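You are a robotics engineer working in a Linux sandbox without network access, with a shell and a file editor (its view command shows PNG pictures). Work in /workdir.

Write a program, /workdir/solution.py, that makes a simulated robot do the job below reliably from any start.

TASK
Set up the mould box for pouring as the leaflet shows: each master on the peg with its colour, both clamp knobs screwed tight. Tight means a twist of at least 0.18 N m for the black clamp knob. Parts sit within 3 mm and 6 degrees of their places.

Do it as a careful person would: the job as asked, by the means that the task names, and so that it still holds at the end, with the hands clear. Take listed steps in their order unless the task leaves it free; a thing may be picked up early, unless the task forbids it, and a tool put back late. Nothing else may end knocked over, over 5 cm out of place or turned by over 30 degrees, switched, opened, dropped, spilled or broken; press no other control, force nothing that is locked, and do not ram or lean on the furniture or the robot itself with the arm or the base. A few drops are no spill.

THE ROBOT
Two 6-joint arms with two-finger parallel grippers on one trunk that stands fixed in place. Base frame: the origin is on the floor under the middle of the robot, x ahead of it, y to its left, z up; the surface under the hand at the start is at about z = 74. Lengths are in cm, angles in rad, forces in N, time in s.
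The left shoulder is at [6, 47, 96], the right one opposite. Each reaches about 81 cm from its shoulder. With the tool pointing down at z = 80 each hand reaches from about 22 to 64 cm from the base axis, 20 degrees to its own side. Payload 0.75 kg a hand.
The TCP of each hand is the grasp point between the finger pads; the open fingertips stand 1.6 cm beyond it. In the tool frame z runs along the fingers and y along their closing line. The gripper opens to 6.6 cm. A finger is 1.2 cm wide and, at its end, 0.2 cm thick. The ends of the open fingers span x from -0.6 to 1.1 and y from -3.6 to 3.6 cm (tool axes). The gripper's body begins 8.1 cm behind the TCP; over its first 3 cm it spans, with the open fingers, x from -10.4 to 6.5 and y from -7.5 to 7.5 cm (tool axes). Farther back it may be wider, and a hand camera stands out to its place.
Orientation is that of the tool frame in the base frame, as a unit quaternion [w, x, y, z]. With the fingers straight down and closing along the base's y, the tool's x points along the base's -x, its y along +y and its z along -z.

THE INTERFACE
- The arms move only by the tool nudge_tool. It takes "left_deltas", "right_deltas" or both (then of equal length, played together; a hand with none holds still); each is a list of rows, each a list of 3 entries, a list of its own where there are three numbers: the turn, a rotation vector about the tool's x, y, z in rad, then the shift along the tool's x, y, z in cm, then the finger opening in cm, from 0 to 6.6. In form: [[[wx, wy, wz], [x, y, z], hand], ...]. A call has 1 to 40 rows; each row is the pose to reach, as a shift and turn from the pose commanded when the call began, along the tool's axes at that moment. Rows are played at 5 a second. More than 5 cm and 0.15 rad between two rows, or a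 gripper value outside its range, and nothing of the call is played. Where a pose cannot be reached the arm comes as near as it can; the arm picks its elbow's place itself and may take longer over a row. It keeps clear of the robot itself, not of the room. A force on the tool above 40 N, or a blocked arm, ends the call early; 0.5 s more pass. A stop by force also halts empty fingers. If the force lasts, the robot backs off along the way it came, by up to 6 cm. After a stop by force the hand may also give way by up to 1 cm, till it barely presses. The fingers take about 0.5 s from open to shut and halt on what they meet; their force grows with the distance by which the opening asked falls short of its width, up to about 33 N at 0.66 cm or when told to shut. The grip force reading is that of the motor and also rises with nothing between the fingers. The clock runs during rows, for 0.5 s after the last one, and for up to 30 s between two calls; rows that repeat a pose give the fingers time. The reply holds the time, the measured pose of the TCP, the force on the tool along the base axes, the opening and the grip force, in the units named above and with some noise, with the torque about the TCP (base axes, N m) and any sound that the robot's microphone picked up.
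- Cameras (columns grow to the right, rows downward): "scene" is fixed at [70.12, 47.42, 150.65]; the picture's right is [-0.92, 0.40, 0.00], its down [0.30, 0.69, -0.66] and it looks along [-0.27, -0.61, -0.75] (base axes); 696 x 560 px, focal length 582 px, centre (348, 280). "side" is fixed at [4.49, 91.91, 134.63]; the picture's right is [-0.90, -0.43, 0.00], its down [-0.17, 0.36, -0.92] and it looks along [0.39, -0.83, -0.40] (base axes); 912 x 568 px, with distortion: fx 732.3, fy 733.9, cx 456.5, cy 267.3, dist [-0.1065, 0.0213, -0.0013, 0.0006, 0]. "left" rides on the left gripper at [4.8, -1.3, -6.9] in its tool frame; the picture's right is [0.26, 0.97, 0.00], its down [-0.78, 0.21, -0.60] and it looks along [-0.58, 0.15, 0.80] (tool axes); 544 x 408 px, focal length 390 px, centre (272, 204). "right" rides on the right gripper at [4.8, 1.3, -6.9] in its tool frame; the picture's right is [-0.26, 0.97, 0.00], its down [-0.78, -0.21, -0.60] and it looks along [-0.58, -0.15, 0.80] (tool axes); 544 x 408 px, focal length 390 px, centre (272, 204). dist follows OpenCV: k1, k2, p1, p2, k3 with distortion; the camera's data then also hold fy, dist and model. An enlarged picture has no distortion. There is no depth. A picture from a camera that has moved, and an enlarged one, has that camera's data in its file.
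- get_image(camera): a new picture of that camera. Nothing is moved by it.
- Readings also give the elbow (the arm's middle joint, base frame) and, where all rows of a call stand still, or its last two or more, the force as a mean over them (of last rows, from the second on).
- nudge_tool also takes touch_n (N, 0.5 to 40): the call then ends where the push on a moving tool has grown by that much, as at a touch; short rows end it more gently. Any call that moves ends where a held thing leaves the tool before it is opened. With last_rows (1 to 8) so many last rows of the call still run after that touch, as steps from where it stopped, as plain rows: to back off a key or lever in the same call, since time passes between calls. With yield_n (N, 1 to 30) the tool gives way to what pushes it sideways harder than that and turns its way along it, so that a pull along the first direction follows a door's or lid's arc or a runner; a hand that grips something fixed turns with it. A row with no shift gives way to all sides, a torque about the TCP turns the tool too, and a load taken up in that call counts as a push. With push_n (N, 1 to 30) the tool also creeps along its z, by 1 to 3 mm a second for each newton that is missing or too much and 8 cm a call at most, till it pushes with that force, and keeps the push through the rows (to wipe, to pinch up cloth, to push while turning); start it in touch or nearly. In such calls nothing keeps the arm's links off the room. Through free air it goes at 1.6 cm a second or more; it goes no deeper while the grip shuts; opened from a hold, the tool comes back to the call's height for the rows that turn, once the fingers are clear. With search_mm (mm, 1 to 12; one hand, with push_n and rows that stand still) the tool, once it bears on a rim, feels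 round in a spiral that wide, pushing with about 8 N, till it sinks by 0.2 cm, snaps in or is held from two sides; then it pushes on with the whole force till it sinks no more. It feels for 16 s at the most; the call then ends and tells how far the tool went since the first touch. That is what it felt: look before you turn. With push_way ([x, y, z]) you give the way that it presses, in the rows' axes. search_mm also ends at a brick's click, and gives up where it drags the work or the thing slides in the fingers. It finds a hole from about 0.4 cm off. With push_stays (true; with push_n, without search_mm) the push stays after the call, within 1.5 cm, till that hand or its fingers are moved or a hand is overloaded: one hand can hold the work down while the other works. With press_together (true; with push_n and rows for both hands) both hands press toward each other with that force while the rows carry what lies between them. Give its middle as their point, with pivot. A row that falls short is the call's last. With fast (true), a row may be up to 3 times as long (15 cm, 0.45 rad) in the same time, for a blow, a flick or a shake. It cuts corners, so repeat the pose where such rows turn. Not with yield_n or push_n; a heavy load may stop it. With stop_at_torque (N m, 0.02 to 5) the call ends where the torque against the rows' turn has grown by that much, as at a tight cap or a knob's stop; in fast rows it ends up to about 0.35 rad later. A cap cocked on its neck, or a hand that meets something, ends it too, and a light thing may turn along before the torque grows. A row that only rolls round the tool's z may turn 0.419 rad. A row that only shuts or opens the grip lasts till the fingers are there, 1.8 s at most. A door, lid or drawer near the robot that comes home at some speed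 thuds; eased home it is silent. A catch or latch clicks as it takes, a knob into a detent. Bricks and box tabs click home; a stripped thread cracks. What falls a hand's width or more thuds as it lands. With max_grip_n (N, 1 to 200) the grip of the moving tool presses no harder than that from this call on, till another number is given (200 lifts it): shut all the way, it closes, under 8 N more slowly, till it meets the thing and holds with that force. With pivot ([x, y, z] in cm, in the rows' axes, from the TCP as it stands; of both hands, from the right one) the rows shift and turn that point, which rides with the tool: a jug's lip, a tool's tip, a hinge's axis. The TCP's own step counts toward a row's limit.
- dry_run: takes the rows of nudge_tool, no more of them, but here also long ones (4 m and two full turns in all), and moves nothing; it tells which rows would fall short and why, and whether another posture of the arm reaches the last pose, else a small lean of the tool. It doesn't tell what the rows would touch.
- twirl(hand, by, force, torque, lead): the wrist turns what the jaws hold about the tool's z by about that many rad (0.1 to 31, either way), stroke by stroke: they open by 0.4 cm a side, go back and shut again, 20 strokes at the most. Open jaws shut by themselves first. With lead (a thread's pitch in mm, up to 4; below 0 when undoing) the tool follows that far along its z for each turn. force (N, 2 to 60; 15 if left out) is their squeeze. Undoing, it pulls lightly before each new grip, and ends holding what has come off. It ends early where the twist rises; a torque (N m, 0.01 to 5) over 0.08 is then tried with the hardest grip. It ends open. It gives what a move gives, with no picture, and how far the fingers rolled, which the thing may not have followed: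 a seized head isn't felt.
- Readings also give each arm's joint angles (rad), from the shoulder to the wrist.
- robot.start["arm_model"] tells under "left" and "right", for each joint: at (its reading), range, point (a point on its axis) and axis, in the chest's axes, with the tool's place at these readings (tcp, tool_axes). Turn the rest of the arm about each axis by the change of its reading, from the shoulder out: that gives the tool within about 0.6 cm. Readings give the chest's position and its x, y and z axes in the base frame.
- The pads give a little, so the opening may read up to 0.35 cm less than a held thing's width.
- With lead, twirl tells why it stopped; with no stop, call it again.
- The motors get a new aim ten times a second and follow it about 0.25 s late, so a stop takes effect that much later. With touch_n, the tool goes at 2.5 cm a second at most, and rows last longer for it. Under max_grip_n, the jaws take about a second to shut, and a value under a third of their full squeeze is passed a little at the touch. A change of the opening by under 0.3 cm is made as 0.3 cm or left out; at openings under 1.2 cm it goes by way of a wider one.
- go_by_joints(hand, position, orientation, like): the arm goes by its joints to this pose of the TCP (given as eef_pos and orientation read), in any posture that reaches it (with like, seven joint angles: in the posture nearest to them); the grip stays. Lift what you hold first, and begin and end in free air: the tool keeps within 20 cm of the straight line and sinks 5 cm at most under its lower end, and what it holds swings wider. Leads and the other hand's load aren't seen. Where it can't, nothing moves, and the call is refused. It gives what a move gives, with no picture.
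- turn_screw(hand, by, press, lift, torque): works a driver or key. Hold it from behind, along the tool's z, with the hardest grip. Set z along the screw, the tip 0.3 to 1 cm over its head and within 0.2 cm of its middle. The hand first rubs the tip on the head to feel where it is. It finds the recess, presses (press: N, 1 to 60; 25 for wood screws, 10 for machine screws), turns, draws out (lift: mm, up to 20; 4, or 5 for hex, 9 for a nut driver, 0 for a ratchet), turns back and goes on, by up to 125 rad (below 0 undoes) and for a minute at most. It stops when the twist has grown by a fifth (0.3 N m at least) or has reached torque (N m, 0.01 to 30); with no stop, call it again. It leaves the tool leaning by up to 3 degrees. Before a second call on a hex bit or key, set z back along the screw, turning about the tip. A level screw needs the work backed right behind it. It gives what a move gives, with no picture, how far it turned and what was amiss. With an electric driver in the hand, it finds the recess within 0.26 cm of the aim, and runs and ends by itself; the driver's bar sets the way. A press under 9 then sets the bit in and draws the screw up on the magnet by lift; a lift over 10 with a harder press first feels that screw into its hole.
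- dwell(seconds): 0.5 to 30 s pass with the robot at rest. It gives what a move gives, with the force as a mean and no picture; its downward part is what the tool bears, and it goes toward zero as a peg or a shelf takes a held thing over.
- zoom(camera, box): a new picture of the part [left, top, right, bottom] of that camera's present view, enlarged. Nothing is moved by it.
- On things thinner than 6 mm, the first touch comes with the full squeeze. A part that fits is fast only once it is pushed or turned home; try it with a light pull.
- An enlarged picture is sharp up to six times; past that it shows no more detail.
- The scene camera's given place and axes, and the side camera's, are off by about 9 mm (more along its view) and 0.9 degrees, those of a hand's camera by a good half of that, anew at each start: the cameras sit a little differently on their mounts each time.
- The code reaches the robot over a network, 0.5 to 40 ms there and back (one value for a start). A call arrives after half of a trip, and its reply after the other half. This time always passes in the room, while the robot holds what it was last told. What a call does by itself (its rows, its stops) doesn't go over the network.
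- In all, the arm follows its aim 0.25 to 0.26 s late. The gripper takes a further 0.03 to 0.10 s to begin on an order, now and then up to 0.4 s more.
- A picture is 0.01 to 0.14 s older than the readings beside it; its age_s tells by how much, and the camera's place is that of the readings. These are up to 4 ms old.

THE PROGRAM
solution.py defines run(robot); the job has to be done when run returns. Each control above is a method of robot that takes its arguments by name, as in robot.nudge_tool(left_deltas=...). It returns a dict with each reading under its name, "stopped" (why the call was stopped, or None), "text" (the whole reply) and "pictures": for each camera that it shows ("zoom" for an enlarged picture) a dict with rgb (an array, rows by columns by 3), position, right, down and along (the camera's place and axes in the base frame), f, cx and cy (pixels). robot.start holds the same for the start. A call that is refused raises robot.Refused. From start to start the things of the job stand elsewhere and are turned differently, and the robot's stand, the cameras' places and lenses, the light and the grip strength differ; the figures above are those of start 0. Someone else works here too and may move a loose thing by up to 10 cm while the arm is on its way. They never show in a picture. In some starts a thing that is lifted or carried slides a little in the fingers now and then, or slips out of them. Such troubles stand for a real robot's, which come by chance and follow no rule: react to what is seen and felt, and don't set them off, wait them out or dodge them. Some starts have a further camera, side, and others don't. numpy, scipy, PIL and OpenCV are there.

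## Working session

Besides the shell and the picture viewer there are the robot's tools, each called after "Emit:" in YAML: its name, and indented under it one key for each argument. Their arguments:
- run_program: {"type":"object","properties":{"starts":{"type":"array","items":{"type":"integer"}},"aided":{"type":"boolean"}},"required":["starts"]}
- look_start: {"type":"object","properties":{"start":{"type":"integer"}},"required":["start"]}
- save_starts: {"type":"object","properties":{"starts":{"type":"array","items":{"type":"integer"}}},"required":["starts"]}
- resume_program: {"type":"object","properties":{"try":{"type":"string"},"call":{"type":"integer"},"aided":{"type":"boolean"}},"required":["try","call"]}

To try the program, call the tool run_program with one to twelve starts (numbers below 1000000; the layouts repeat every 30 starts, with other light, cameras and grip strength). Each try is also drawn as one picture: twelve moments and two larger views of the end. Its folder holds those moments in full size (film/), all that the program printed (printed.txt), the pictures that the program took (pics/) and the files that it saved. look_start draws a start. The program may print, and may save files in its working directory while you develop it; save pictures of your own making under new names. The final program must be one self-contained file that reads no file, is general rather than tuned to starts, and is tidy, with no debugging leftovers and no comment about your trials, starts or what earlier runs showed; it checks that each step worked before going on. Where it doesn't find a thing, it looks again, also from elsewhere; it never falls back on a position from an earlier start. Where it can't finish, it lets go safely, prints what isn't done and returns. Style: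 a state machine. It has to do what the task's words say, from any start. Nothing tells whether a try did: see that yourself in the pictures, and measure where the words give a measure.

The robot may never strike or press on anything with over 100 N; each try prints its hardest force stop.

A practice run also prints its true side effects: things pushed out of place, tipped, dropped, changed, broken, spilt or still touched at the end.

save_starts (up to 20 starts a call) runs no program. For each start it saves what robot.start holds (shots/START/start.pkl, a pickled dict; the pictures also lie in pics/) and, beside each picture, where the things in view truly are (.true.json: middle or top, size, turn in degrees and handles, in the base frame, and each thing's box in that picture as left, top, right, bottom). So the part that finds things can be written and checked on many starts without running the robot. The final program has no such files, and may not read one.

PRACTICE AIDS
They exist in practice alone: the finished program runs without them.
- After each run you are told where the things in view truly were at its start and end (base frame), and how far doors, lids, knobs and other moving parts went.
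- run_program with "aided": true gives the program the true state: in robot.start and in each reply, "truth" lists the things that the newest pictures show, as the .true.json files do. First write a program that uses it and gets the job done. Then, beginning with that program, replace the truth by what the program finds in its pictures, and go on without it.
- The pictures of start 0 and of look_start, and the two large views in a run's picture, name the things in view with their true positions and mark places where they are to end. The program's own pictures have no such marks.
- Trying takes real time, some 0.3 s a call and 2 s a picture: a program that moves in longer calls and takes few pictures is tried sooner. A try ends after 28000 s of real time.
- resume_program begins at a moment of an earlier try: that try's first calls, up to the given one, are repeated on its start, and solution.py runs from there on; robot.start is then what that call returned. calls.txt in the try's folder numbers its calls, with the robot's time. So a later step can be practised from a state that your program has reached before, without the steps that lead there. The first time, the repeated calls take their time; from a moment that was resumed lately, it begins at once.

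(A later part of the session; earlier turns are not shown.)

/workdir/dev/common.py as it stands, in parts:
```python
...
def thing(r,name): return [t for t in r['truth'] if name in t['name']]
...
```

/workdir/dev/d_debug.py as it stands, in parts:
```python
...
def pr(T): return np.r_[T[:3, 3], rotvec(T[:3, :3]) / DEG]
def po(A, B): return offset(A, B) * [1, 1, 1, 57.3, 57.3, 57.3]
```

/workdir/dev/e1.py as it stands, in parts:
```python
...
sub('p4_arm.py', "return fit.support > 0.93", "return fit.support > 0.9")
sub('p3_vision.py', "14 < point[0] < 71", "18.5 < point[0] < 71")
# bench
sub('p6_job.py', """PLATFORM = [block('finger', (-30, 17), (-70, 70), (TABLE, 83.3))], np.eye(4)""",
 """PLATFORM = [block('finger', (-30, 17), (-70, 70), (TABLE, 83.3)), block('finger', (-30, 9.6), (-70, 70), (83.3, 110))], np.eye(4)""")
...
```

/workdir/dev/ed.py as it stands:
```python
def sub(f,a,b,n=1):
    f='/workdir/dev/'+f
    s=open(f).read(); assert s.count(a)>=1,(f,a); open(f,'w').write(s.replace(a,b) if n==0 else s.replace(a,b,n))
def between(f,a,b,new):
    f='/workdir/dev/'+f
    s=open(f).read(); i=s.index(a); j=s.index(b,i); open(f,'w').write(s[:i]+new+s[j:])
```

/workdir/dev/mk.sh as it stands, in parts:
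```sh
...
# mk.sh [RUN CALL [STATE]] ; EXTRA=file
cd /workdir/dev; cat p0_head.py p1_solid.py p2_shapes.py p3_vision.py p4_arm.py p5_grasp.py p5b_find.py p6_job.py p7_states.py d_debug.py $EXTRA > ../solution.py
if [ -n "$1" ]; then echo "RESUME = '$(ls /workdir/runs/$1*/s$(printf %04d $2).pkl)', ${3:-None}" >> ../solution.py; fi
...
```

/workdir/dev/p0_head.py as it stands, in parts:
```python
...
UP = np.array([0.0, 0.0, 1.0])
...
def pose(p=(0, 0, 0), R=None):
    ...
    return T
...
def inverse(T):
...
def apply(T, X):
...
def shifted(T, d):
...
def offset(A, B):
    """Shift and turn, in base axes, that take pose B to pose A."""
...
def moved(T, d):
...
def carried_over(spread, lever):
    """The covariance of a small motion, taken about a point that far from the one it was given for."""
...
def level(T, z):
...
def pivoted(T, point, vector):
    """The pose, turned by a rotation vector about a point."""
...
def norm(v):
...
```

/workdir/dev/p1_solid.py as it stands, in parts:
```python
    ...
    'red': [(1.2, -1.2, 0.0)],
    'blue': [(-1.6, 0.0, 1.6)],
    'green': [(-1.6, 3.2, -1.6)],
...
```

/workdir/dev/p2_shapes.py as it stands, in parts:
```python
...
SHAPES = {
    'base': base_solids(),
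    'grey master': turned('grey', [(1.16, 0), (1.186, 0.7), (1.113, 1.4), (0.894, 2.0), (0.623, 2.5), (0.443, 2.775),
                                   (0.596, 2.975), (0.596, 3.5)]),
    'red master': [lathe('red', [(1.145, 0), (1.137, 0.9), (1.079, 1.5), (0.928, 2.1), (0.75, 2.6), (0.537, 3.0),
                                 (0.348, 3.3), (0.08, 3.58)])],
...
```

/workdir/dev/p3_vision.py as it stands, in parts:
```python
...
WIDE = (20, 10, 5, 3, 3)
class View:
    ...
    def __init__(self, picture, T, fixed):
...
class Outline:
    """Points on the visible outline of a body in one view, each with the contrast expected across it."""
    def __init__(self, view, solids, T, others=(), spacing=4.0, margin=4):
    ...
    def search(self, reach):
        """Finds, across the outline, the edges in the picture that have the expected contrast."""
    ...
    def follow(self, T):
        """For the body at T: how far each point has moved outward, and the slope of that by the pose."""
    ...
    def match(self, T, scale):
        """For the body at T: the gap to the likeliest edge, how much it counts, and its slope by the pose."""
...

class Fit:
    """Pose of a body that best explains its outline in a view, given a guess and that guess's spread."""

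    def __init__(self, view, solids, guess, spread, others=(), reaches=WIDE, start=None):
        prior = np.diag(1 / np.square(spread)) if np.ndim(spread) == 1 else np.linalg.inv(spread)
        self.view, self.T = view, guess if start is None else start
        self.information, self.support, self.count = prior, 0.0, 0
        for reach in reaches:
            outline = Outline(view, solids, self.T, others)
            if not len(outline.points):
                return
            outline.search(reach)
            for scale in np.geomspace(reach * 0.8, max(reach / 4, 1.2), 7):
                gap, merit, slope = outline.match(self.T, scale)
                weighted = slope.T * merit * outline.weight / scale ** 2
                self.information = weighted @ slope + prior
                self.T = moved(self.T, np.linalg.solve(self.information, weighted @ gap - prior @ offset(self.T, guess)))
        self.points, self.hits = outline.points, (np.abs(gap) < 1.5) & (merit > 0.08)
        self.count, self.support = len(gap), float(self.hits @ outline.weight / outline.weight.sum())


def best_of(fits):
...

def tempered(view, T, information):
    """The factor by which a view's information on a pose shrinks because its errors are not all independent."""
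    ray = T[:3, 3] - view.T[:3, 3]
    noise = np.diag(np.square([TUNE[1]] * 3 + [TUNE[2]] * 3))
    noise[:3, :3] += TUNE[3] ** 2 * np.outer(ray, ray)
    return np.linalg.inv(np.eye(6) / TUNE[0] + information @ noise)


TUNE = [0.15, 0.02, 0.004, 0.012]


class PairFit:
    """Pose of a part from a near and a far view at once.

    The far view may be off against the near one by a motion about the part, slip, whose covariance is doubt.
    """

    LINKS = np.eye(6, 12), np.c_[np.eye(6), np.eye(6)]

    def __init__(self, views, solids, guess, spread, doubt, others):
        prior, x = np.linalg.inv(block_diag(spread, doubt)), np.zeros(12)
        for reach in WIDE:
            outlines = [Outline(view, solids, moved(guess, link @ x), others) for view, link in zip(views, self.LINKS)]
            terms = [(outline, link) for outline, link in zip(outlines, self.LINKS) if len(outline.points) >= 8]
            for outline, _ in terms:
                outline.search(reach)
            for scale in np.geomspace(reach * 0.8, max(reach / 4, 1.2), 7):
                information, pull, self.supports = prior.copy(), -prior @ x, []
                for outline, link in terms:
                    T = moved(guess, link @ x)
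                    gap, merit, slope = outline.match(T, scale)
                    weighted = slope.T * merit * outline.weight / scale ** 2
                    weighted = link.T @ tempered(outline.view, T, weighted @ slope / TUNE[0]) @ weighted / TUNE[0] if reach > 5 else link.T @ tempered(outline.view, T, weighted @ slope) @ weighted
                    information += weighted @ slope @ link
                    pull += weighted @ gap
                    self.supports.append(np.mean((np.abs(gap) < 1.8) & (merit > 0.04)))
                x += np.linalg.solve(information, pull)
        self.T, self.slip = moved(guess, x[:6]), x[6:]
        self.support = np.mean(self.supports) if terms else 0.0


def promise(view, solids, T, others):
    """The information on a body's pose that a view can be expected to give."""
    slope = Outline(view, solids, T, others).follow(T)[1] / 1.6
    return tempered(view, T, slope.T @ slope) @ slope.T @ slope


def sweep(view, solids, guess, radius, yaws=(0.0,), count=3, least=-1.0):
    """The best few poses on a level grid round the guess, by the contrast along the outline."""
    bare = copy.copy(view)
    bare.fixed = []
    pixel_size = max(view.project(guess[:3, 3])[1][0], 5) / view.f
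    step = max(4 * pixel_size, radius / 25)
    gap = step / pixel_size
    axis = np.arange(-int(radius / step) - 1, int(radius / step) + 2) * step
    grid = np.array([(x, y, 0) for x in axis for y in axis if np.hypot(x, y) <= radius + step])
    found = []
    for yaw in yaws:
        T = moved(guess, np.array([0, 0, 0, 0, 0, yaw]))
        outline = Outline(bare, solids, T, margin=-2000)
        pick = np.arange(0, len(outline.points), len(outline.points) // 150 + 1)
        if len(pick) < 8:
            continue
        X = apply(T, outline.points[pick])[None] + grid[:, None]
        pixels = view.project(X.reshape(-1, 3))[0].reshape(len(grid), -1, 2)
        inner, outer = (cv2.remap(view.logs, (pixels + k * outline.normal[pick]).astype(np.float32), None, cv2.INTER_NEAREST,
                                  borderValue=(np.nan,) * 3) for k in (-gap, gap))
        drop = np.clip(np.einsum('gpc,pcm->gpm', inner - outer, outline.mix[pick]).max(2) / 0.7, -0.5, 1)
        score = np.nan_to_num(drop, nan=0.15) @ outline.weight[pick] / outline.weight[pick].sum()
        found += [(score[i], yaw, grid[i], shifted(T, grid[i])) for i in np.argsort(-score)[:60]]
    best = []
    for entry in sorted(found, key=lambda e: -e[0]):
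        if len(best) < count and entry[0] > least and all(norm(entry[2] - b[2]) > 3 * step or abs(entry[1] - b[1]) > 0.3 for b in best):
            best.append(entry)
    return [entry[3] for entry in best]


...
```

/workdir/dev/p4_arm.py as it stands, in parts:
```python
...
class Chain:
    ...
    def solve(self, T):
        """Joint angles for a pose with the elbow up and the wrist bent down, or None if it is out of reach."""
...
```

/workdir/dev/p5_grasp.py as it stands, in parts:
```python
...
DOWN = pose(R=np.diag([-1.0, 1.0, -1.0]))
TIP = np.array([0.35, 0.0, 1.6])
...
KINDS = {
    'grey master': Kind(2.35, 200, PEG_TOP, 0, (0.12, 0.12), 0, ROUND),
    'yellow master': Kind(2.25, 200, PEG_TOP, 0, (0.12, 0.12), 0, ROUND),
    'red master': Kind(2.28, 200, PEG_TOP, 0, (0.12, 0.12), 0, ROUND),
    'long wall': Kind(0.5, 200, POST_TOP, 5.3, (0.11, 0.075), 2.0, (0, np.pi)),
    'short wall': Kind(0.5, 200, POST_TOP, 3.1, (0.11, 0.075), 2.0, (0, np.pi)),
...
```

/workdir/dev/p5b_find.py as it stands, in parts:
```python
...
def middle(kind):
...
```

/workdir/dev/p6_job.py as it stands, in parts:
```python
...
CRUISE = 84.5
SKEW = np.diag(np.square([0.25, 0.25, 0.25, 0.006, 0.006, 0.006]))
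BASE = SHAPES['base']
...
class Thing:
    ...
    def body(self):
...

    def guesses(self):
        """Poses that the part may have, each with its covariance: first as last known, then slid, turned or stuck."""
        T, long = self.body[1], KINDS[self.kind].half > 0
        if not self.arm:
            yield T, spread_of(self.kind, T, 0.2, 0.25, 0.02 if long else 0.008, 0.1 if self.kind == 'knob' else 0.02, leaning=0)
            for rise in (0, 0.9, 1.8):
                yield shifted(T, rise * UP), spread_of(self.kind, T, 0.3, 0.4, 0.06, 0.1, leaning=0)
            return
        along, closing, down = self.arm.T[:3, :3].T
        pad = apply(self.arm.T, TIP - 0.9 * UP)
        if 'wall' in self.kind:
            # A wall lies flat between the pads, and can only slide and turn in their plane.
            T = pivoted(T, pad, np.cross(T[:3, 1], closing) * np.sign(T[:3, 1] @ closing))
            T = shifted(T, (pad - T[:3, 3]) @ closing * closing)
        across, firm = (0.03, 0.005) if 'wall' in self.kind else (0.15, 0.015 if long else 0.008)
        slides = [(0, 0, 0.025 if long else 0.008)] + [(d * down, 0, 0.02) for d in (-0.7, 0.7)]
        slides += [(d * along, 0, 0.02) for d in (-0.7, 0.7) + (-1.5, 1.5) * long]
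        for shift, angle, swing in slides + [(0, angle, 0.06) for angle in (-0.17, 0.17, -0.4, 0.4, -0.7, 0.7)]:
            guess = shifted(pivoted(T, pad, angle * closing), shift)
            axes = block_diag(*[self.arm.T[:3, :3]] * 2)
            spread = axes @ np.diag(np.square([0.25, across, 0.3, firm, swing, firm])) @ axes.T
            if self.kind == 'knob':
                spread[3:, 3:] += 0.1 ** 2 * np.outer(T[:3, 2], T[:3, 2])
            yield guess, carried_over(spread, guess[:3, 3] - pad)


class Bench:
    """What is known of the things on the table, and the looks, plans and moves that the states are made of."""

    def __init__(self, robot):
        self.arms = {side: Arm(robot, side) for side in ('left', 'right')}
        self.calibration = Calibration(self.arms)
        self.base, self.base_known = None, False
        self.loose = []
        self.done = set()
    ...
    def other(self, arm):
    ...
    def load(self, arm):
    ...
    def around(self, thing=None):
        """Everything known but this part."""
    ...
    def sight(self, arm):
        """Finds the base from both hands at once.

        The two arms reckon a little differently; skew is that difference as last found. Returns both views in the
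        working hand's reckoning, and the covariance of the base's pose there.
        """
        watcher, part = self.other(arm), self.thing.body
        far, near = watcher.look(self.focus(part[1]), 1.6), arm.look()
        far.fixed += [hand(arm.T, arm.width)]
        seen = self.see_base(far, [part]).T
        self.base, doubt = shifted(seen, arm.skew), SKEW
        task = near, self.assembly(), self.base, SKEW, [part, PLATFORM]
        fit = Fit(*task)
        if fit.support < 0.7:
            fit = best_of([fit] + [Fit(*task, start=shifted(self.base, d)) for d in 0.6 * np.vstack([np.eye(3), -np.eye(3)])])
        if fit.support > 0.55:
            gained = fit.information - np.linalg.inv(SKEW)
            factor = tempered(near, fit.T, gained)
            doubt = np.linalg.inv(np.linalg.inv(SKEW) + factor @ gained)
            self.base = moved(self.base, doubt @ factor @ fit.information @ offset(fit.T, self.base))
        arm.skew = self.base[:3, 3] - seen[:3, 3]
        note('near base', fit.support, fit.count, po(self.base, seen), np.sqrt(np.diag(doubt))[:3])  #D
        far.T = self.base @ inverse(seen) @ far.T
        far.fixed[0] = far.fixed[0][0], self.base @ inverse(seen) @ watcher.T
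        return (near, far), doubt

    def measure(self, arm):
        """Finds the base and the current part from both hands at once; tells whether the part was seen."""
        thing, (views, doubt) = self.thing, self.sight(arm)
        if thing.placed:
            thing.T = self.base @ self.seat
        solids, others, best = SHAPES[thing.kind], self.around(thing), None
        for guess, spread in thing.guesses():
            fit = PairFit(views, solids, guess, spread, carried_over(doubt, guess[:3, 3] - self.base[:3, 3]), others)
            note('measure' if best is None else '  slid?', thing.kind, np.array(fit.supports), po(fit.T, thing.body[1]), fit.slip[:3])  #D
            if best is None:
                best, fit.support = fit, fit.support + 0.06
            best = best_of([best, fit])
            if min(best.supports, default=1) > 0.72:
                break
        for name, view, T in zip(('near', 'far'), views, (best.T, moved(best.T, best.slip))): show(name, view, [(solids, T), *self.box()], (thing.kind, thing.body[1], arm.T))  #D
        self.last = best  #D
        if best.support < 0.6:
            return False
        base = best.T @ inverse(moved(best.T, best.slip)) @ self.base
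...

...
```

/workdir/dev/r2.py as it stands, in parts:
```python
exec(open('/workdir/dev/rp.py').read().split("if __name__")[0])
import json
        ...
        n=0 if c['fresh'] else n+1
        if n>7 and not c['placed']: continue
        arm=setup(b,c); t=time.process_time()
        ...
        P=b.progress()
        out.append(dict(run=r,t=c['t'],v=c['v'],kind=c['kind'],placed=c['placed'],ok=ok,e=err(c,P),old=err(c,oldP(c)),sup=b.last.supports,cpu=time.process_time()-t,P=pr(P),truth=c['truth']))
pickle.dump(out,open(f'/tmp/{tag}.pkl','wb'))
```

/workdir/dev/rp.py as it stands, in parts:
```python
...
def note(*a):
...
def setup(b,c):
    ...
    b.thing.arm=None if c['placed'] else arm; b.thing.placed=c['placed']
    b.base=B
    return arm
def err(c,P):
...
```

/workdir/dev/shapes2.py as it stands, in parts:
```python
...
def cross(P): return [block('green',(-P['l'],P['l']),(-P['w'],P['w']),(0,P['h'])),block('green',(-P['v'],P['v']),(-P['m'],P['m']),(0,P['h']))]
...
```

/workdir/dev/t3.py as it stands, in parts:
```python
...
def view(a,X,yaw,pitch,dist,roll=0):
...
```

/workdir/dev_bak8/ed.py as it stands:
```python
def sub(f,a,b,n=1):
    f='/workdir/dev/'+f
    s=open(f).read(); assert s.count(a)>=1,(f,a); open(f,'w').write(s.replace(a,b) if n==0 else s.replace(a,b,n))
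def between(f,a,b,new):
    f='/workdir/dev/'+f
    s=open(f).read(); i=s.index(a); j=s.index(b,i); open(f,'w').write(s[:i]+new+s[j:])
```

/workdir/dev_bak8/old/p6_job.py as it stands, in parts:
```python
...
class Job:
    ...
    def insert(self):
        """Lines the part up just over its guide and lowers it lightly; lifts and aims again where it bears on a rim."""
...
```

View /workdir/pics/a.png

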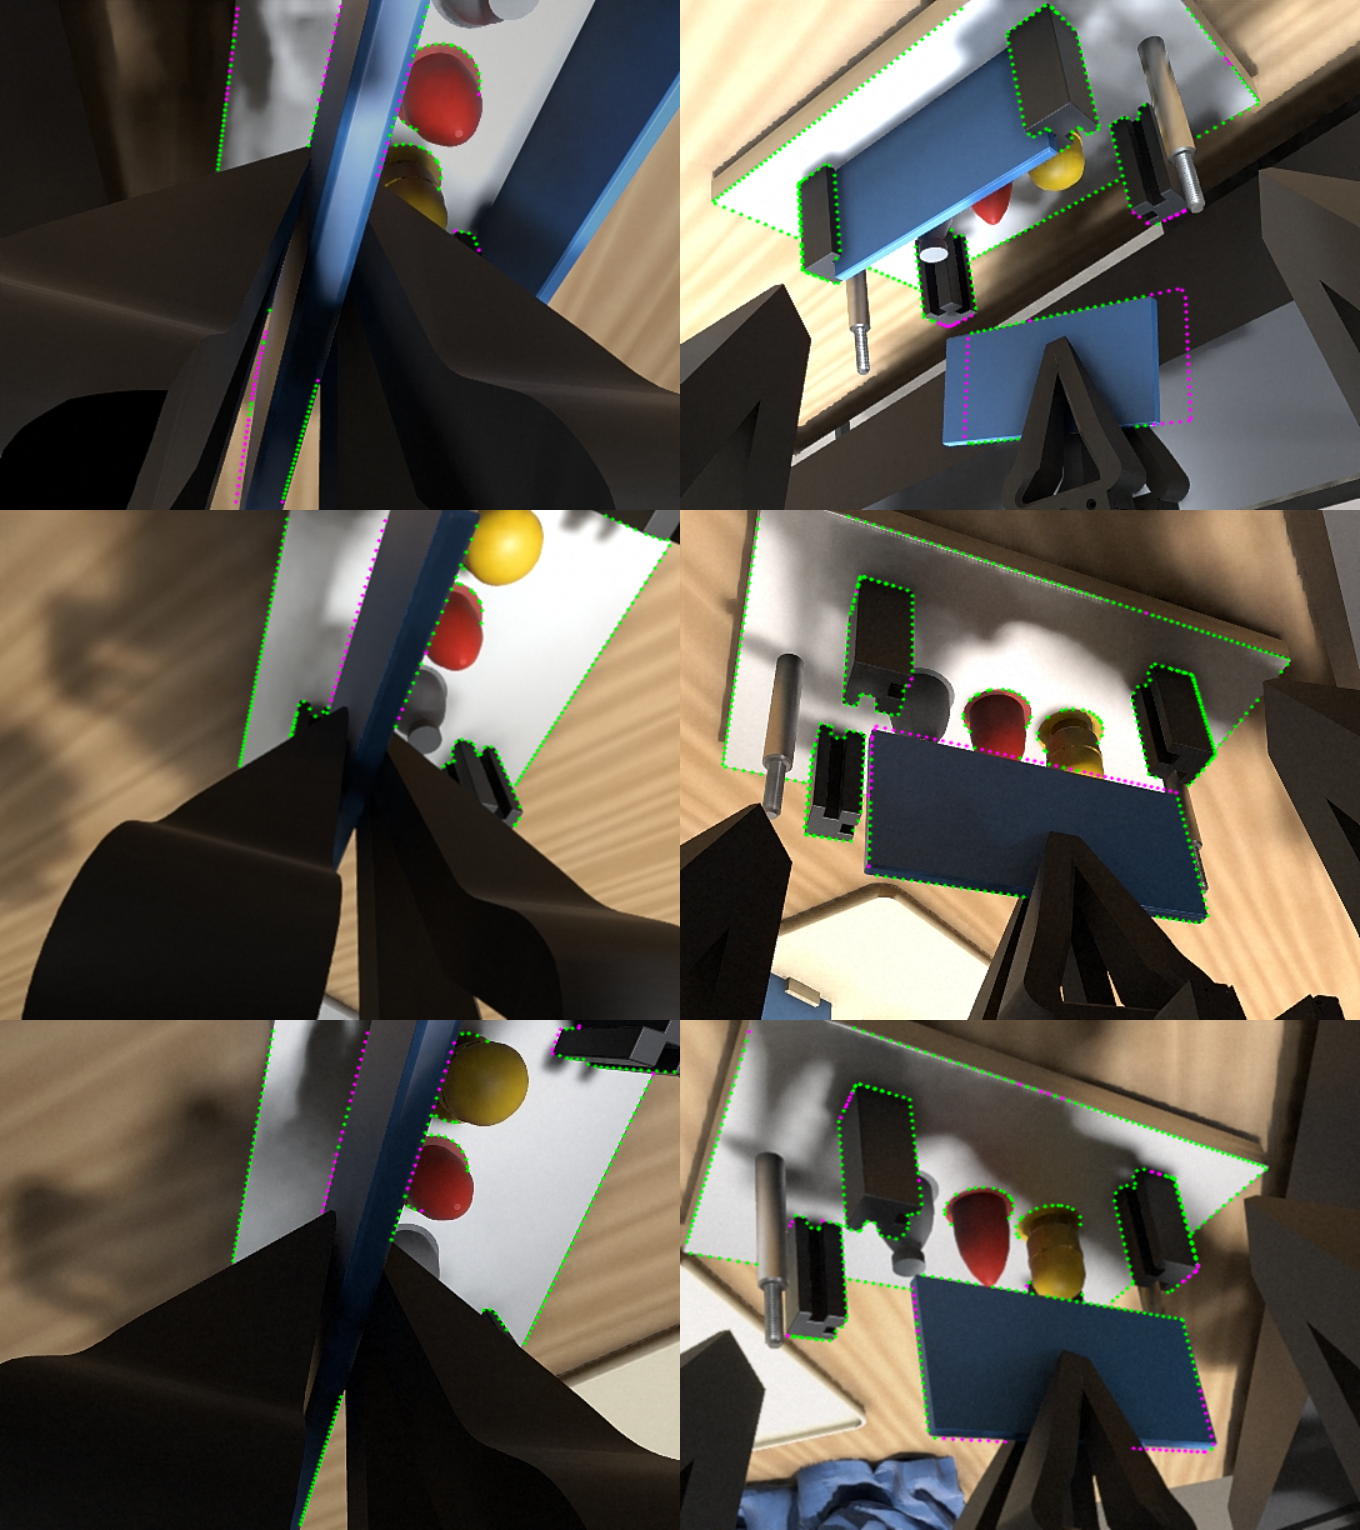

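```bash
cd /workdir; cat > /tmp/e.py <<'E'
import sys; sys.path.insert(0,'/workdir/dev')
from ed import *
between('p3_vision.py','    def __init__(self, views, solids, guess, spread, doubt, others):','def promise(','''    def __init__(self, views, solids, guess, spread, doubt, others, start):
        prior, x = np.linalg.inv(block_diag(spread, doubt)), np.r_[offset(start, guess), np.zeros(6)]
        for reach in WIDE:
            outlines = [Outline(view, solids, moved(guess, link @ x), others) for view, link in zip(views, self.LINKS)]
            terms = [(outline, link) for outline, link in zip(outlines, self.LINKS) if len(outline.points) >= 8]
            for outline, _ in terms:
                outline.search(reach)
            scales = np.geomspace(reach * 0.8, max(reach / 4, 1.2), 7)
            for scale in scales:
                x += self.step(terms, guess, x, prior, scale)
        x += self.step(terms, guess, x, prior, scales[-1], last=True)
        self.T, self.slip = moved(guess, x[:6]), x[6:]
        self.support = np.mean(self.supports) if terms else 0.0

    def step(self, terms, guess, x, prior, scale, last=False):
        information, pull, self.supports = prior.copy(), -prior @ x, []
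        for outline, link in terms:
            T = moved(guess, link @ x)
            gap, merit, slope = outline.match(T, scale)
            weighted = slope.T * merit * outline.weight / scale ** 2
            weighted = link.T @ (tempered(outline.view, T, weighted @ slope) @ weighted if last else weighted)
            information += weighted @ slope @ link
            pull += weighted @ gap
            self.supports.append(np.mean((np.abs(gap) < 1.8) & (merit > 0.04)))
        return np.linalg.solve(information, pull)


''')
sub('p6_job.py','self.base[:3, 3]), others)\n            note','self.base[:3, 3]), others, guess)\n            note')
sub('p6_job.py','self.base, doubt = shifted(seen, arm.skew), SKEW','self.base, doubt = shifted(level(seen, seen[2, 3]) if TUNE[4] else seen, arm.skew), SKEW')
sub('p3_vision.py','0.004, 0.012]','0.004, 0.012, 1]')
sub('rp.py',"    b.base=B\n","    b.base=B; b.see_base=lambda view,others: collections.namedtuple('F','T')(view.poses[0])\n")
sub('r2.py',"        if n>7 and not c['placed']: continue","        if n>7 and not c['placed'] or r[-2:]=='63' and c['t']>270 or r[-2:]=='64' and c['t']>400: continue")
E
python3 /tmp/e.py
cat > dev/r5.py <<'E'
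import pickle,sys,collections,numpy as np,glob
np.set_printoptions(precision=3,suppress=True,linewidth=220)
for tag in sys.argv[1:]:
    R=[c for f in sorted(glob.glob(f'/tmp/{tag}_*.pkl')) for c in pickle.load(open(f,'rb'))]
    for k in sorted({c['kind'].split()[-1] if 'master' in c['kind'] else c['kind'] for c in R}):
        C=[c for c in R if k in c['kind'] and not c['placed']]; e=np.array([c['e'] for c in C if c['ok']])
        print(tag,k,len(e),'/',len(C),'rms',np.sqrt((e**2).mean(0)),'max',np.abs(e).max(0),'z %.2f'%e[:,2].mean(),'sup',np.mean([c['sup'] for c in C if len(c['sup'])==2],0),'cpu %.1f'%np.mean([c['cpu'] for c in C]))
E
time ./rr b wall
X="TUNE[4]=0" ./rr c wall
X="SKEW=np.diag(np.square([.3,.3,.3,.012,.012,.01]))" ./rr d wall
X="MIX[1,:,1]=(-.8,-.3,.3)" ./rr e wall
python3 dev/r5.py b c d e
```

```text
b long wall 68 / 68 rms [0.062 0.088 0.168 0.349] max [0.144 0.215 0.418 0.712] z 0.12 sup [0.785 0.92 ] cpu 0.7
b short wall 59 / 59 rms [0.06  0.091 0.143 0.387] max [0.148 0.244 0.331 0.96 ] z 0.11 sup [0.723 0.905] cpu 0.9
c long wall 68 / 68 rms [0.06  0.088 0.157 0.355] max [0.137 0.237 0.347 0.747] z 0.11 sup [0.785 0.921] cpu 0.7
c short wall 59 / 59 rms [0.071 0.084 0.155 0.404] max [0.374 0.239 0.352 0.945] z 0.12 sup [0.723 0.911] cpu 0.9
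d long wall 68 / 68 rms [0.066 0.098 0.171 0.367] max [0.177 0.265 0.341 0.829] z 0.13 sup [0.787 0.933] cpu 0.7
d short wall 59 / 59 rms [0.056 0.084 0.148 0.433] max [0.136 0.167 0.349 1.111] z 0.11 sup [0.724 0.921] cpu 0.9
e long wall 68 / 68 rms [0.062 0.084 0.161 0.35 ] max [0.141 0.197 0.429 0.707] z 0.11 sup [0.921 0.931] cpu 0.3
e short wall 59 / 59 rms [0.057 0.09  0.142 0.401] max [0.129 0.234 0.325 0.981] z 0.11 sup [0.892 0.92 ] cpu 0.4
real	1m5.220s
user	2m3.002s
sys	0m0.498s
```

```bash
cd /workdir; cat > /tmp/e.py <<'E'
import sys; sys.path.insert(0,'/workdir/dev')
from ed import *
sub('p1_solid.py',"'blue': [(-1.6, 0.0, 1.6)],","'blue': [(-1.6, 0.0, 1.6), (-0.8, -0.3, 0.3)],")
sub('p3_vision.py',"        return np.linalg.solve(information, pull)\n\n\ndef promise","        self.information = information\n        return np.linalg.solve(information, pull)\n\n\ndef promise")
sub('r2.py',"P=pr(P),","P=pr(P),sd=(lambda C,R: np.sqrt(np.diag(R.T@C[:3,:3]@R)))(PairFit.LINKS[1]@np.linalg.inv(b.last.information)@PairFit.LINKS[1].T,b.thing.T[:3,:3]),ray=apply(inverse(b.thing.T),b.other(arm).view.T[:3,3]),")
E
python3 /tmp/e.py; X="SKEW=np.diag(np.square([.3,.3,.3,.008,.008,.008]))" ./rr f wall; python3 dev/r5.py f; python3 - <<'E'
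import pickle,glob,numpy as np,itertools
np.set_printoptions(precision=2,suppress=True,linewidth=220)
R=[c for f in sorted(glob.glob(f'/tmp/f_*.pkl')) for c in pickle.load(open(f,'rb'))]
for k,G in itertools.groupby(R,lambda c:(c['run'],c['kind'],c['placed'])):
    G=list(G)
    if k[2]: continue
    e=np.array([c['e'] for c in G]); r=G[0]['ray']
    print(k[0][-2:],k[1][0],len(G),'ey',e[:,1].mean().round(2),e[:,1].std().round(2),'ez',e[:,2].mean().round(2),'sd',np.mean([c['sd'] for c in G],0),'az',round(np.degrees(np.arctan2(r[1],abs(r[0])))),'el',round(np.degrees(np.arctan2(r[2],np.hypot(*r[:2])))))
E
```

```text
f long wall 68 / 68 rms [0.063 0.087 0.162 0.357] max [0.148 0.214 0.382 0.748] z 0.12 sup [0.924 0.935] cpu 0.3
f short wall 59 / 59 rms [0.057 0.086 0.144 0.422] max [0.125 0.202 0.358 1.038] z 0.11 sup [0.89  0.928] cpu 0.4
45 l 2 ey 0.11 0.0 ez 0.2 sd [0.06 0.07 0.09] az 62 el 43
45 l 2 ey 0.02 0.04 ez 0.13 sd [0.05 0.05 0.04] az -64 el 25
45 s 2 ey 0.1 0.0 ez 0.07 sd [0.04 0.06 0.04] az -84 el 23
45 s 2 ey -0.01 0.02 ez 0.04 sd [0.05 0.06 0.05] az -78 el 30
46 l 2 ey 0.02 0.02 ez 0.19 sd [0.06 0.06 0.05] az -58 el 27
46 l 2 ey 0.04 0.01 ez 0.17 sd [0.06 0.06 0.08] az 51 el 42
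46 s 8 ey -0.06 0.05 ez 0.09 sd [0.04 0.06 0.06] az -74 el 31
46 s 4 ey 0.1 0.02 ez 0.08 sd [0.05 0.06 0.05] az -88 el 23
60 l 3 ey -0.04 0.02 ez 0.2 sd [0.05 0.05 0.05] az -66 el 26
60 l 2 ey 0.16 0.0 ez 0.25 sd [0.08 0.06 0.07] az 44 el 30
60 s 2 ey 0.11 0.01 ez 0.17 sd [0.04 0.08 0.07] az 75 el 30
60 s 3 ey 0.17 0.03 ez 0.15 sd [0.05 0.06 0.04] az -88 el 22
61 l 2 ey 0.02 0.02 ez 0.15 sd [0.04 0.06 0.05] az -75 el 27
61 l 3 ey 0.11 0.02 ez 0.08 sd [0.04 0.05 0.04] az -79 el 22
61 s 2 ey 0.03 0.01 ez 0.15 sd [0.05 0.06 0.06] az 60 el 31
61 s 2 ey -0.12 0.01 ez 0.18 sd [0.04 0.06 0.05] az 81 el 23
62 l 2 ey -0.15 0.06 ez 0.22 sd [0.04 0.07 0.06] az -75 el 28
62 l 2 ey 0.04 0.0 ez 0.12 sd [0.05 0.05 0.04] az -89 el 23
62 s 2 ey 0.07 0.04 ez 0.09 sd [0.1  0.03 0.08] az -12 el 25
62 s 2 ey -0.01 0.04 ez 0.27 sd [0.05 0.06 0.05] az 68 el 23
64 l 2 ey -0.01 0.02 ez 0.11 sd [0.06 0.06 0.05] az -55 el 28
64 l 8 ey 0.04 0.03 ez 0.02 sd [0.05 0.06 0.04] az -61 el 25
66 l 4 ey -0.04 0.04 ez 0.13 sd [0.07 0.07 0.07] az -51 el 29
66 l 2 ey -0.06 0.03 ez 0.19 sd [0.04 0.06 0.04] az 75 el 24
66 s 2 ey 0.14 0.01 ez 0.07 sd [0.05 0.06 0.04] az -86 el 22
66 s 2 ey -0.05 0.01 ez 0.12 sd [0.05 0.06 0.06] az -65 el 29
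65 l 8 ey 0.13 0.05 ez 0.03 sd [0.04 0.07 0.08] az 67 el 43
65 l 2 ey -0.01 0.02 ez 0.17 sd [0.05 0.05 0.05] az -67 el 25
65 s 2 ey -0.01 0.04 ez 0.21 sd [0.05 0.06 0.04] az 89 el 22
65 s 2 ey 0.01 0.05 ez 0.1 sd [0.06 0.07 0.06] az -75 el 31
67 l 2 ey -0.03 0.05 ez 0.18 sd [0.03 0.06 0.05] az -90 el 28
67 l 2 ey -0.03 0.02 ez 0.22 sd [0.04 0.06 0.04] az -89 el 23
67 s 2 ey -0.03 0.01 ez 0.11 sd [0.12 0.12 0.12] az -45 el 31
67 s 2 ey -0.05 0.01 ez 0.2 sd [0.05 0.06 0.05] az 72 el 26
68 l 4 ey 0.14 0.05 ez 0.02 sd [0.04 0.06 0.04] az -88 el 24
68 l 8 ey -0.02 0.06 ez 0.12 sd [0.03 0.06 0.05] az -86 el 28
68 s 4 ey -0.02 0.02 ez 0.14 sd [0.05 0.06 0.05] az 68 el 24
68 s 2 ey 0.13 0.04 ez 0.24 sd [0.07 0.05 0.09] az 41 el 41
69 l 2 ey 0.04 0.0 ez 0.13 sd [0.04 0.06 0.04] az -88 el 26
69 l 2 ey -0.01 0.04 ez 0.13 sd [0.03 0.07 0.06] az 87 el 30
69 s 8 ey 0.01 0.03 ez 0.03 sd [0.08 0.05 0.07] az -48 el 27
69 s 4 ey 0.11 0.02 ez 0.02 sd [0.06 0.05 0.04] az -58 el 22
```

```bash
cd /workdir; cat > /tmp/e.py <<'E'
import sys; sys.path.insert(0,'/workdir/dev')
from ed import *
sub('p6_job.py',"[0.25, 0.25, 0.25, 0.006, 0.006, 0.006]","[0.3, 0.3, 0.3, 0.008, 0.008, 0.008]")
sub('p6_job.py',"level(seen, seen[2, 3]) if TUNE[4] else seen","level(seen, seen[2, 3])")
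E
python3 /tmp/e.py; time ./rr g master,cross,knob,cup; python3 dev/r3.py g_ 1 0.22 | cut -c1-170; python3 - <<'E'
import pickle,glob,numpy as np,itertools
np.set_printoptions(precision=2,suppress=True,linewidth=220)
R=[c for t in 'fg' for f in sorted(glob.glob(f'/tmp/{t}_*.pkl')) for c in pickle.load(open(f,'rb'))]
for k in sorted({(c['kind'],c['placed']) for c in R}):
    S=[c['sup'] for c in R if (c['kind'],c['placed'])==k]; s=np.array([x for x in S if len(x)==2])
    print(k,len(S),len(s),'near',np.percentile(s[:,0],[0,10,50]),'far',np.percentile(s[:,1],[0,10,50]))
E
```

```text
('master', False) old 84 / 84 med [0.03 0.03 0.12 0.  ] p90 [0.1  0.09 0.23 0.  ] max [0.15 0.14 0.41 0.  ] cpu 0.3
('master', False) e 84 / 84 med [0.04 0.03 0.13 0.  ] p90 [0.1  0.09 0.24 0.  ] max [0.15 0.15 0.48 0.  ] cpu 0.3
('master', True) old 36 / 36 med [0.03 0.03 0.12 0.  ] p90 [0.07 0.09 0.17 0.  ] max [0.15 0.1  0.2  0.  ] cpu 0.3
('master', True) e 36 / 36 med [0.03 0.03 0.12 0.  ] p90 [0.07 0.09 0.17 0.  ] max [0.16 0.1  0.21 0.  ] cpu 0.3
('cross', False) old 27 / 27 med [0.05 0.04 0.12 0.16] p90 [0.08 0.09 0.26 0.54] max [0.21 0.11 0.28 0.96] cpu 0.4
('cross', False) e 27 / 27 med [0.03 0.04 0.1  0.17] p90 [0.09 0.08 0.26 0.44] max [0.18 0.13 0.28 1.  ] cpu 0.4
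('cross', True) old 10 / 10 med [0.02 0.02 0.05 0.17] p90 [0.04 0.08 0.06 0.86] max [0.05 0.09 0.08 0.87] cpu 0.4
('cross', True) e 10 / 10 med [0.01 0.03 0.05 0.13] p90 [0.05 0.06 0.06 0.89] max [0.06 0.09 0.08 0.97] cpu 0.4
('knob', False) old 48 / 48 med [0.08 0.07 0.08 0.  ] p90 [0.19 0.13 1.61 0.  ] max [0.48 0.4  2.42 0.  ] cpu 1.0
('knob', False) e 48 / 48 med [0.08 0.08 0.09 0.  ] p90 [0.17 0.17 1.5  0.  ] max [0.35 0.34 2.36 0.  ] cpu 1.0
('cup', False) old 22 / 22 med [0.08 0.04 0.12 0.  ] p90 [0.11 0.1  0.42 0.  ] max [0.14 0.12 0.54 0.  ] cpu 1.4
('cup', False) e 22 / 22 med [0.06 0.04 0.12 0.  ] p90 [0.13 0.09 0.4  0.  ] max [0.22 0.13 0.48 0.  ] cpu 1.4
('cup', True) old 8 / 8 med [0.06 0.04 0.06 0.  ] p90 [0.09 0.07 0.09 0.  ] max [0.11 0.07 0.09 0.  ] cpu 1.2
('cup', True) e 8 / 8 med [0.03 0.04 0.06 0.  ] p90 [0.06 0.07 0.09 0.  ] max [0.1  0.08 0.1  0.  ] cpu 1.2
62 772.7 171 knob False True [0.89 0.83] [-0.13  0.23 -0.05  0.  ]
66 748.3 162 knob False True [0.66 0.62] [ 0.28 -0.01  1.99  0.  ]
66 758.8 165 knob False True [0.61 0.65] [0.22 0.05 1.49 0.  ]
66 762.7 168 knob False True [0.75 0.66] [-0.35 -0.32  1.73  0.  ]
66 776.4 174 knob False True [0.72 0.53] [-0.25 -0.08  1.9   0.  ]
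66 784.6 177 knob False True [0.61 0.8 ] [0.16 0.34 1.49 0.  ]
69 1335.9 295 cup False True [0.75 0.84] [-0.22 -0.01  0.05  0.  ]
('cross', False) 27 27 near [0.83 0.86 0.93] far [0.75 0.92 0.97]
('cross', True) 10 10 near [0.84 0.86 0.9 ] far [0.84 0.89 0.93]
('cup', False) 22 22 near [0.73 0.76 0.92] far [0.62 0.67 0.87]
('cup', True) 8 8 near [0.9  0.91 0.94] far [0.69 0.75 0.96]
('grey master', False) 34 31 near [0.71 0.81 0.98] far [0.48 0.83 0.92]
('grey master', True) 12 12 near [0.67 0.68 0.97] far [0.77 0.9  0.99]
('knob', False) 48 47 near [0.55 0.71 0.93] far [0.53 0.65 0.94]
('long wall', False) 68 68 near [0.73 0.79 0.95] far [0.65 0.8  0.97]
('long wall', True) 22 22 near [0.5  0.72 0.85] far [0.08 0.77 0.86]
('red master', False) 24 21 near [0.65 0.75 0.86] far [0.76 0.84 0.94]
('red master', True) 12 12 near [0.92 0.94 1.  ] far [0.88 0.88 0.96]
('short wall', False) 59 59 near [0.46 0.71 0.93] far [0.76 0.83 0.94]
('short wall', True) 20 20 near [0.29 0.65 0.87] far [0.1  0.71 0.9 ]
('yellow master', False) 26 24 near [0.76 0.83 0.93] far [0.76 0.8  0.95]
('yellow master', True) 12 12 near [0.89 0.91 0.97] far [0.78 0.83 0.93]
real	1m35.090s
user	2m23.642s
sys	0m1.136s
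```

```bash
cd /workdir; cat > /tmp/e.py <<'E'
import sys; sys.path.insert(0,'/workdir/dev')
from ed import *
between('p3_vision.py','def tempered(','def sweep(','''def tempered(view, T, information):
    """The factor by which a view's information on a pose shrinks because its errors are not all independent."""
    ray = T[:3, 3] - view.T[:3, 3]
    noise = np.diag(np.square([0.02, 0.02, 0.02, 0.004, 0.004, 0.004]))
    noise[:3, :3] += 0.012 ** 2 * np.outer(ray, ray)
    return np.linalg.inv(np.eye(6) / 0.15 + information @ noise)


class PairFit:
    """Pose of a part from a near and a far view at once, given a guess and that guess's spread.

    The far view may be off against the near one by a motion about the part, slip, whose covariance is doubt.
    """

    LINKS = np.eye(6, 12), np.c_[np.eye(6), np.eye(6)]

    def __init__(self, views, solids, guess, spread, doubt, others):
        self.guess, self.prior, self.x = guess, np.linalg.inv(block_diag(spread, doubt)), np.zeros(12)
        for reach in WIDE:
            outlines = [Outline(view, solids, moved(guess, link @ self.x), others) for view, link in zip(views, self.LINKS)]
            self.terms = [(outline, link) for outline, link in zip(outlines, self.LINKS) if len(outline.points) >= 8]
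            for outline, _ in self.terms:
                outline.search(reach)
            for scale in scales(reach):
                self.step(scale)
        self.step(scale, temper=True)
        self.T, self.slip = moved(guess, self.x[:6]), self.x[6:]
        self.support, self.least = np.mean(self.supports or 0.0), min(self.supports, default=0.0)

    def step(self, scale, temper=False):
        information, pull, self.supports = self.prior.copy(), -self.prior @ self.x, []
        for outline, link in self.terms:
            T = moved(self.guess, link @ self.x)
            gap, merit, slope = outline.match(T, scale)
            weighted = slope.T * merit * outline.weight / scale ** 2
            if temper:
                weighted = tempered(outline.view, T, weighted @ slope) @ weighted
            information += link.T @ weighted @ slope @ link
            pull += link.T @ weighted @ gap
            self.supports.append(np.mean((np.abs(gap) < 1.8) & (merit > 0.04)))
        self.x += np.linalg.solve(information, pull)


def promise(view, solids, T, others):
    """The information on a body's pose that a view can be expected to give."""
    outline = Outline(view, solids, T, others)
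    slope = outline.follow(T)[1] / 1.6
    information = slope.T * outline.weight @ slope
    return tempered(view, T, information) @ information


''')
sub('p3_vision.py','for scale in np.geomspace(reach * 0.8, max(reach / 4, 1.2), 7):','for scale in scales(reach):')
sub('p3_vision.py','class Fit:','''def scales(reach):
    """The shrinking gaps, in pixels, within which an edge counts while a fit settles."""
    return np.geomspace(reach * 0.8, max(reach / 4, 1.2), 7)


class Fit:''')
between('p6_job.py','        solids, others, best = SHAPES[thing.kind], self.around(thing), None','        for name, view, T in zip(','''        solids, others = SHAPES[thing.kind], self.around(thing)

        def attempt(guess, spread):
            return PairFit(views, solids, guess, spread, carried_over(doubt, guess[:3, 3] - self.base[:3, 3]), others)

        best = attempt(*next(thing.guesses(thing.body[1])))
        note('measure', thing.kind, np.array(best.supports), po(best.T, thing.body[1]), best.slip[:3])  #D
        while best.least < 0.72:
            rival = best_of(attempt(*guess) for guess in thing.guesses(best.T))
            note('  slid?', np.array(rival.supports), po(rival.T, thing.body[1]))  #D
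            if rival.support < best.support + 0.06:
                break
            best = rival
''')
sub('p6_job.py','        if best.support < 0.6:\n            return False','        if best.support < 0.62 or best.least < 0.42:\n            return False')
between('p6_job.py','    def guesses(self):','class Bench:','''    def guesses(self, T):
        """Poses that the part may have, each with its covariance: first T, then slid, turned or stuck higher up."""
        long = KINDS[self.kind].half > 0
        if self.arm:
            frame = self.arm.T @ pose(TIP - 0.9 * UP)
            across, firm = 0.15, 0.015 if long else 0.008
        else:
            frame = T @ pose(middle(self.kind), DOWN[:3, :3])
            across, firm = 0.2, 0.02 if long else 0.008
        along, closing, down, centre = frame[:3].T
        if self.arm and 'wall' in self.kind:
            # A wall lies flat between the pads, and can only slide and turn in their plane.
            T = pivoted(T, centre, np.cross(T[:3, 1], closing) * np.sign(T[:3, 1] @ closing))
            T = shifted(T, (centre - T[:3, 3]) @ closing * closing)
            across, firm = 0.03, 0.005
        changes = [(0, 0, 0.025 if long else 0.008)]
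        changes += [(d * down, 0, 0.04) for d in ((-0.7, 0.7) if self.arm else (-0.8, -1.6, -2.4, -3.2))]
        changes += [(d * along, 0, 0.04) for d in (-0.7, 0.7) + (-1.5, 1.5) * long]
        changes += [(0, angle, 0.06) for angle in (-0.17, 0.17, -0.4, 0.4, -0.7, 0.7)]
        axes = block_diag(frame[:3, :3], frame[:3, :3])
        for shift, angle, swing in changes:
            guess = shifted(pivoted(T, centre, angle * closing), shift)
            spread = axes @ np.diag(np.square([0.25, across, 0.3, firm if self.arm else swing, swing, firm])) @ axes.T
            spread[3:, 3:] += (self.kind == 'knob') * 0.1 ** 2 * np.outer(T[:3, 2], T[:3, 2])
            yield guess, carried_over(spread, guess[:3, 3] - centre)


''')
sub('r2.py',"sd=(lambda C,R: np.sqrt(np.diag(R.T@C[:3,:3]@R)))(PairFit.LINKS[1]@np.linalg.inv(b.last.information)@PairFit.LINKS[1].T,b.thing.T[:3,:3]),","")
sub('r2.py'," or r[-2:]=='63' and c['t']>270 or r[-2:]=='64' and c['t']>400"," or r[-2:]=='63' and c['t']>400")
E
python3 /tmp/e.py; time ./rr h wall,master; python3 dev/r3.py h_ 1 0.22 | grep -v ' old ' | cut -c1-150
cat > dev/r6.py <<'E'
import glob,re,collections,numpy as np,sys
np.set_printoptions(precision=2,suppress=True,linewidth=220)
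S=collections.defaultdict(list)
for f in sorted(g for a in sys.argv[1:] for g in glob.glob(f'/workdir/runs/{a}*/log.txt')):
    last=collections.defaultdict(list)
    for l in open(f):
        m=re.search(r'  search (\D+) \[(.*?)\] (\S+) (\S+) (\S+) (\S+) (\S+)',l)
        if m and m[1]!='base': last[m[1]].append((np.array(m[2].split(),float),*map(float,m.groups()[2:6]),m[7]))
        m=re.search(r'FOUND (\D+) \[(.*?)\] true \(array\(\[(.*?)\]',l)
        if m:
            p=np.array(m[2].split(),float); e=np.array(m[3].replace(',',' ').split(),float)
            s=min(last[m[1]][-4:],key=lambda s:np.abs(s[0][:3]-p[:3]).sum()); good=np.linalg.norm(e[:2])<1.3
            S[m[1],good].append(s[1:5])
            if not good: print(f[14:25],m[1],s[1:],e,p[2])
for k,v in sorted(S.items()):
    if k[1]: v=np.array(v); print(k,len(v),'support',np.percentile(v[:,0],[0,10,50]),'plain',np.percentile(v[:,2],[0,10,50]),'colour',np.percentile(v[:,3],[0,10,50]))
E
python3 dev/r6.py 028 030 031 032 033 034 | cut -c1-150
```

```text
('master', False) e 84 / 84 med [0.04 0.03 0.13 0.  ] p90 [0.09 0.09 0.24 0.  ] max [0.15 0.15 0.42 0.  ] cpu 0.3
('master', True) e 36 / 36 med [0.03 0.04 0.12 0.  ] p90 [0.07 0.09 0.17 0.  ] max [0.15 0.1  0.19 0.  ] cpu 0.2
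('long wall', False) e 80 / 80 med [0.05 0.05 0.14 0.23] p90 [0.11 0.15 0.27 0.63] max [0.21 0.2  0.38 0.75] cpu 0.3
('long wall', True) e 24 / 24 med [0.03 0.05 0.03 0.23] p90 [0.1  0.15 0.09 0.6 ] max [2.04 0.2  1.37 0.84] cpu 0.6
('short wall', False) e 59 / 59 med [0.04 0.05 0.1  0.27] p90 [0.1  0.13 0.23 0.82] max [0.12 0.18 0.32 1.07] cpu 0.4
('short wall', True) e 19 / 20 med [0.05 0.07 0.02 0.31] p90 [0.17 0.11 0.08 0.46] max [0.73 0.22 0.11 0.62] cpu 0.7
63 275.4 65 long wall False False [0.58 0.56] [-40.96   9.43   6.89 -44.7 ]
63 281.9 68 long wall False False [0.59 0.56] [-41.47   9.59   3.59 -44.76]
63 288.7 71 long wall True True [0.8  0.63] [-40.79   9.5    0.83 -45.62]
65 644.1 150 long wall True True [0.96 0.62] [ 2.04 -0.03 -1.37  0.84]
67 438.6 108 short wall True True [0.86 0.79] [ 0.73 -0.22 -0.05  0.17]
68 759.6 259 short wall True True [0.85 0.77] [ 0.47 -0.07 -0.09  0.51]
69 647.9 197 short wall True False [0.27 0.4 ] [-0.55 -1.09 -0.   -5.  ]
real	1m3.561s
user	1m54.953s
sys	0m0.723s
Traceback (most recent call last):
  File "/workdir/dev/r6.py", line 12, in <module>
    s=min(last[m[1]][-4:],key=lambda s:np.abs(s[0][:3]-p[:3]).sum()); good=np.linalg.norm(e[:2])<1.3
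ValueError: min() iterable argument is empty
```

```bash
cd /workdir; cat > /tmp/e.py <<'E'
import sys; sys.path.insert(0,'/workdir/dev')
from ed import *
sub('p6_job.py','''        changes += [(d * down, 0, 0.04) for d in ((-0.7, 0.7) if self.arm else (-0.8, -1.6, -2.4, -3.2))]
        changes += [(d * along, 0, 0.04) for d in (-0.7, 0.7) + (-1.5, 1.5) * long]
''','''        if self.arm:
            changes += [(shift, 0, 0.04) for d in (-0.7, 0.7) for shift in (d * down, d * along, 2 * d * along)]
        else:
            changes += [(rise * UP, 0, 0.04) for rise in (0.8, 1.6, 2.4, 3.2)]
''')
sub('r6.py',"        if m:\n","        if m and last[m[1]]:\n")
E
python3 /tmp/e.py; python3 dev/r6.py 028 030 031 032 033 034 | cut -c1-150
```

```text
033_start45 cross (0.873, 118.0, 0.963, 0.923, 'True') [ 0.1   1.39 -0.1 ] 75.41
033_start45 short wall (0.825, 57.0, 1.0, 0.852, 'True') [-1.26  0.74  0.08] 74.32
033_start45 long wall (0.931, 72.0, 1.0, 0.904, 'True') [-0.94  1.09 -0.02] 74.42
033_start45 long wall (1.0, 45.0, 1.0, 0.868, 'True') [-0.91  1.24 -0.06] 74.46
033_start60 knob (1.0, 40.0, 1.0, 0.997, 'True') [-1.28 -0.4   0.01] 74.39
033_start60 knob (1.0, 32.0, 0.903, 1.0, 'True') [-1.29 -0.41 -0.02] 74.42
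033_start60 cup (0.881, 42.0, 1.0, 0.829, 'True') [-1.29 -0.21  0.67] 73.83
033_start60 cross (0.875, 128.0, 1.0, 0.981, 'True') [-1.11 -0.68 -0.08] 75.39
033_start60 long wall (0.884, 69.0, 1.0, 0.872, 'True') [-0.6  -1.39 -0.17] 74.57
033_start60 long wall (0.986, 73.0, 1.0, 0.886, 'True') [-0.54 -1.3  -0.15] 74.55
033_start60 short wall (1.0, 52.0, 1.0, 0.813, 'True') [-0.53 -1.24  0.01] 74.4
033_start60 short wall (0.981, 52.0, 1.0, 0.84, 'True') [-0.74 -1.14  0.09] 74.31
034_start63 long wall (0.714, 63.0, 0.914, 0.571, 'True') [4.48 5.79 0.07] 74.33
034_start63 short wall (0.784, 37.0, 0.952, 0.82, 'True') [-11.74   4.11   0.09] 74.31
034_start64 short wall (0.975, 40.0, 0.921, 0.85, 'True') [-6.41  4.52  0.08] 74.32
034_start64 cross (0.962, 79.0, 1.0, 0.996, 'True') [-0.85  1.05  0.18] 75.13
034_start65 grey master (0.692, 39.0, 1.0, 0.774, 'True') [-1.66 41.07  0.  ] 74.35
034_start65 grey master (0.704, 27.0, 0.867, 0.708, 'True') [-0.87 41.21 -0.01] 74.36
034_start65 grey master (0.774, 31.0, 0.868, 0.749, 'True') [-0.84 41.17 -0.03] 74.38
034_start65 grey master (0.767, 30.0, 0.87, 0.785, 'True') [-0.85 41.18  0.03] 74.32
034_start65 grey master (0.75, 24.0, 0.899, 0.745, 'True') [-0.53 41.08 -0.03] 74.38
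034_start65 grey master (0.724, 29.0, 0.866, 0.83, 'True') [-0.67 41.13 -0.04] 74.39
034_start65 grey master (0.774, 31.0, 0.874, 0.82, 'True') [-0.74 41.2   0.02] 74.33
034_start65 grey master (0.767, 30.0, 0.875, 0.741, 'True') [-0.86 41.2  -0.04] 74.39
034_start65 grey master (0.69, 29.0, 0.863, 0.721, 'True') [-0.96 41.17 -0.04] 74.39
034_start65 grey master (0.759, 29.0, 0.872, 0.772, 'True') [-0.88 41.18  0.01] 74.34
034_start65 grey master (0.7, 30.0, 0.872, 0.731, 'True') [-0.89 41.19 -0.02] 74.37
034_start65 grey master (0.781, 32.0, 0.858, 0.739, 'True') [-0.85 41.14  0.02] 74.33
034_start65 grey master (0.812, 32.0, 0.861, 0.775, 'True') [-0.82 41.19 -0.05] 74.4
034_start65 grey master (0.733, 30.0, 0.851, 0.744, 'True') [-0.96 41.14 -0.05] 74.4
034_start65 grey master (0.69, 29.0, 0.868, 0.736, 'True') [-0.56 41.2   0.04] 74.31
034_start65 grey master (0.778, 36.0, 0.893, 0.853, 'True') [-1.52 41.02 -0.  ] 74.35
034_start65 grey master (0.903, 31.0, 0.851, 0.798, 'True') [-0.79 41.18  0.01] 74.34
034_start66 knob (0.762, 21.0, 0.862, 0.474, 'True') [-28.87 -14.3    7.09] 74.51
034_start68 short wall (0.886, 35.0, 0.867, 0.814, 'True') [-11.2    3.52   0.1 ] 74.3
('cross', np.True_) 11 support [0.71 0.76 0.89] plain [0.85 0.89 1.  ] colour [0.9  0.95 0.98]
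('cup', np.True_) 13 support [0.83 0.83 0.88] plain [1. 1. 1.] colour [0.74 0.77 0.81]
('grey master', np.True_) 28 support [0.83 0.92 0.95] plain [1. 1. 1.] colour [0.77 0.79 0.81]
('knob', np.True_) 27 support [0.97 1.   1.  ] plain [1. 1. 1.] colour [1. 1. 1.]
('long wall', np.True_) 19 support [0.88 0.89 0.98] plain [0.85 0.95 1.  ] colour [0.8  0.84 0.88]
('red master', np.True_) 13 support [0.96 0.97 1.  ] plain [1. 1. 1.] colour [0.76 0.78 0.83]
('short wall', np.True_) 19 support [0.72 0.74 0.83] plain [0.88 0.92 1.  ] colour [0.49 0.68 0.87]
('yellow master', np.True_) 12 support [0.88 0.9  0.94] plain [1. 1. 1.] colour [0.79 0.83 0.9 ]
```

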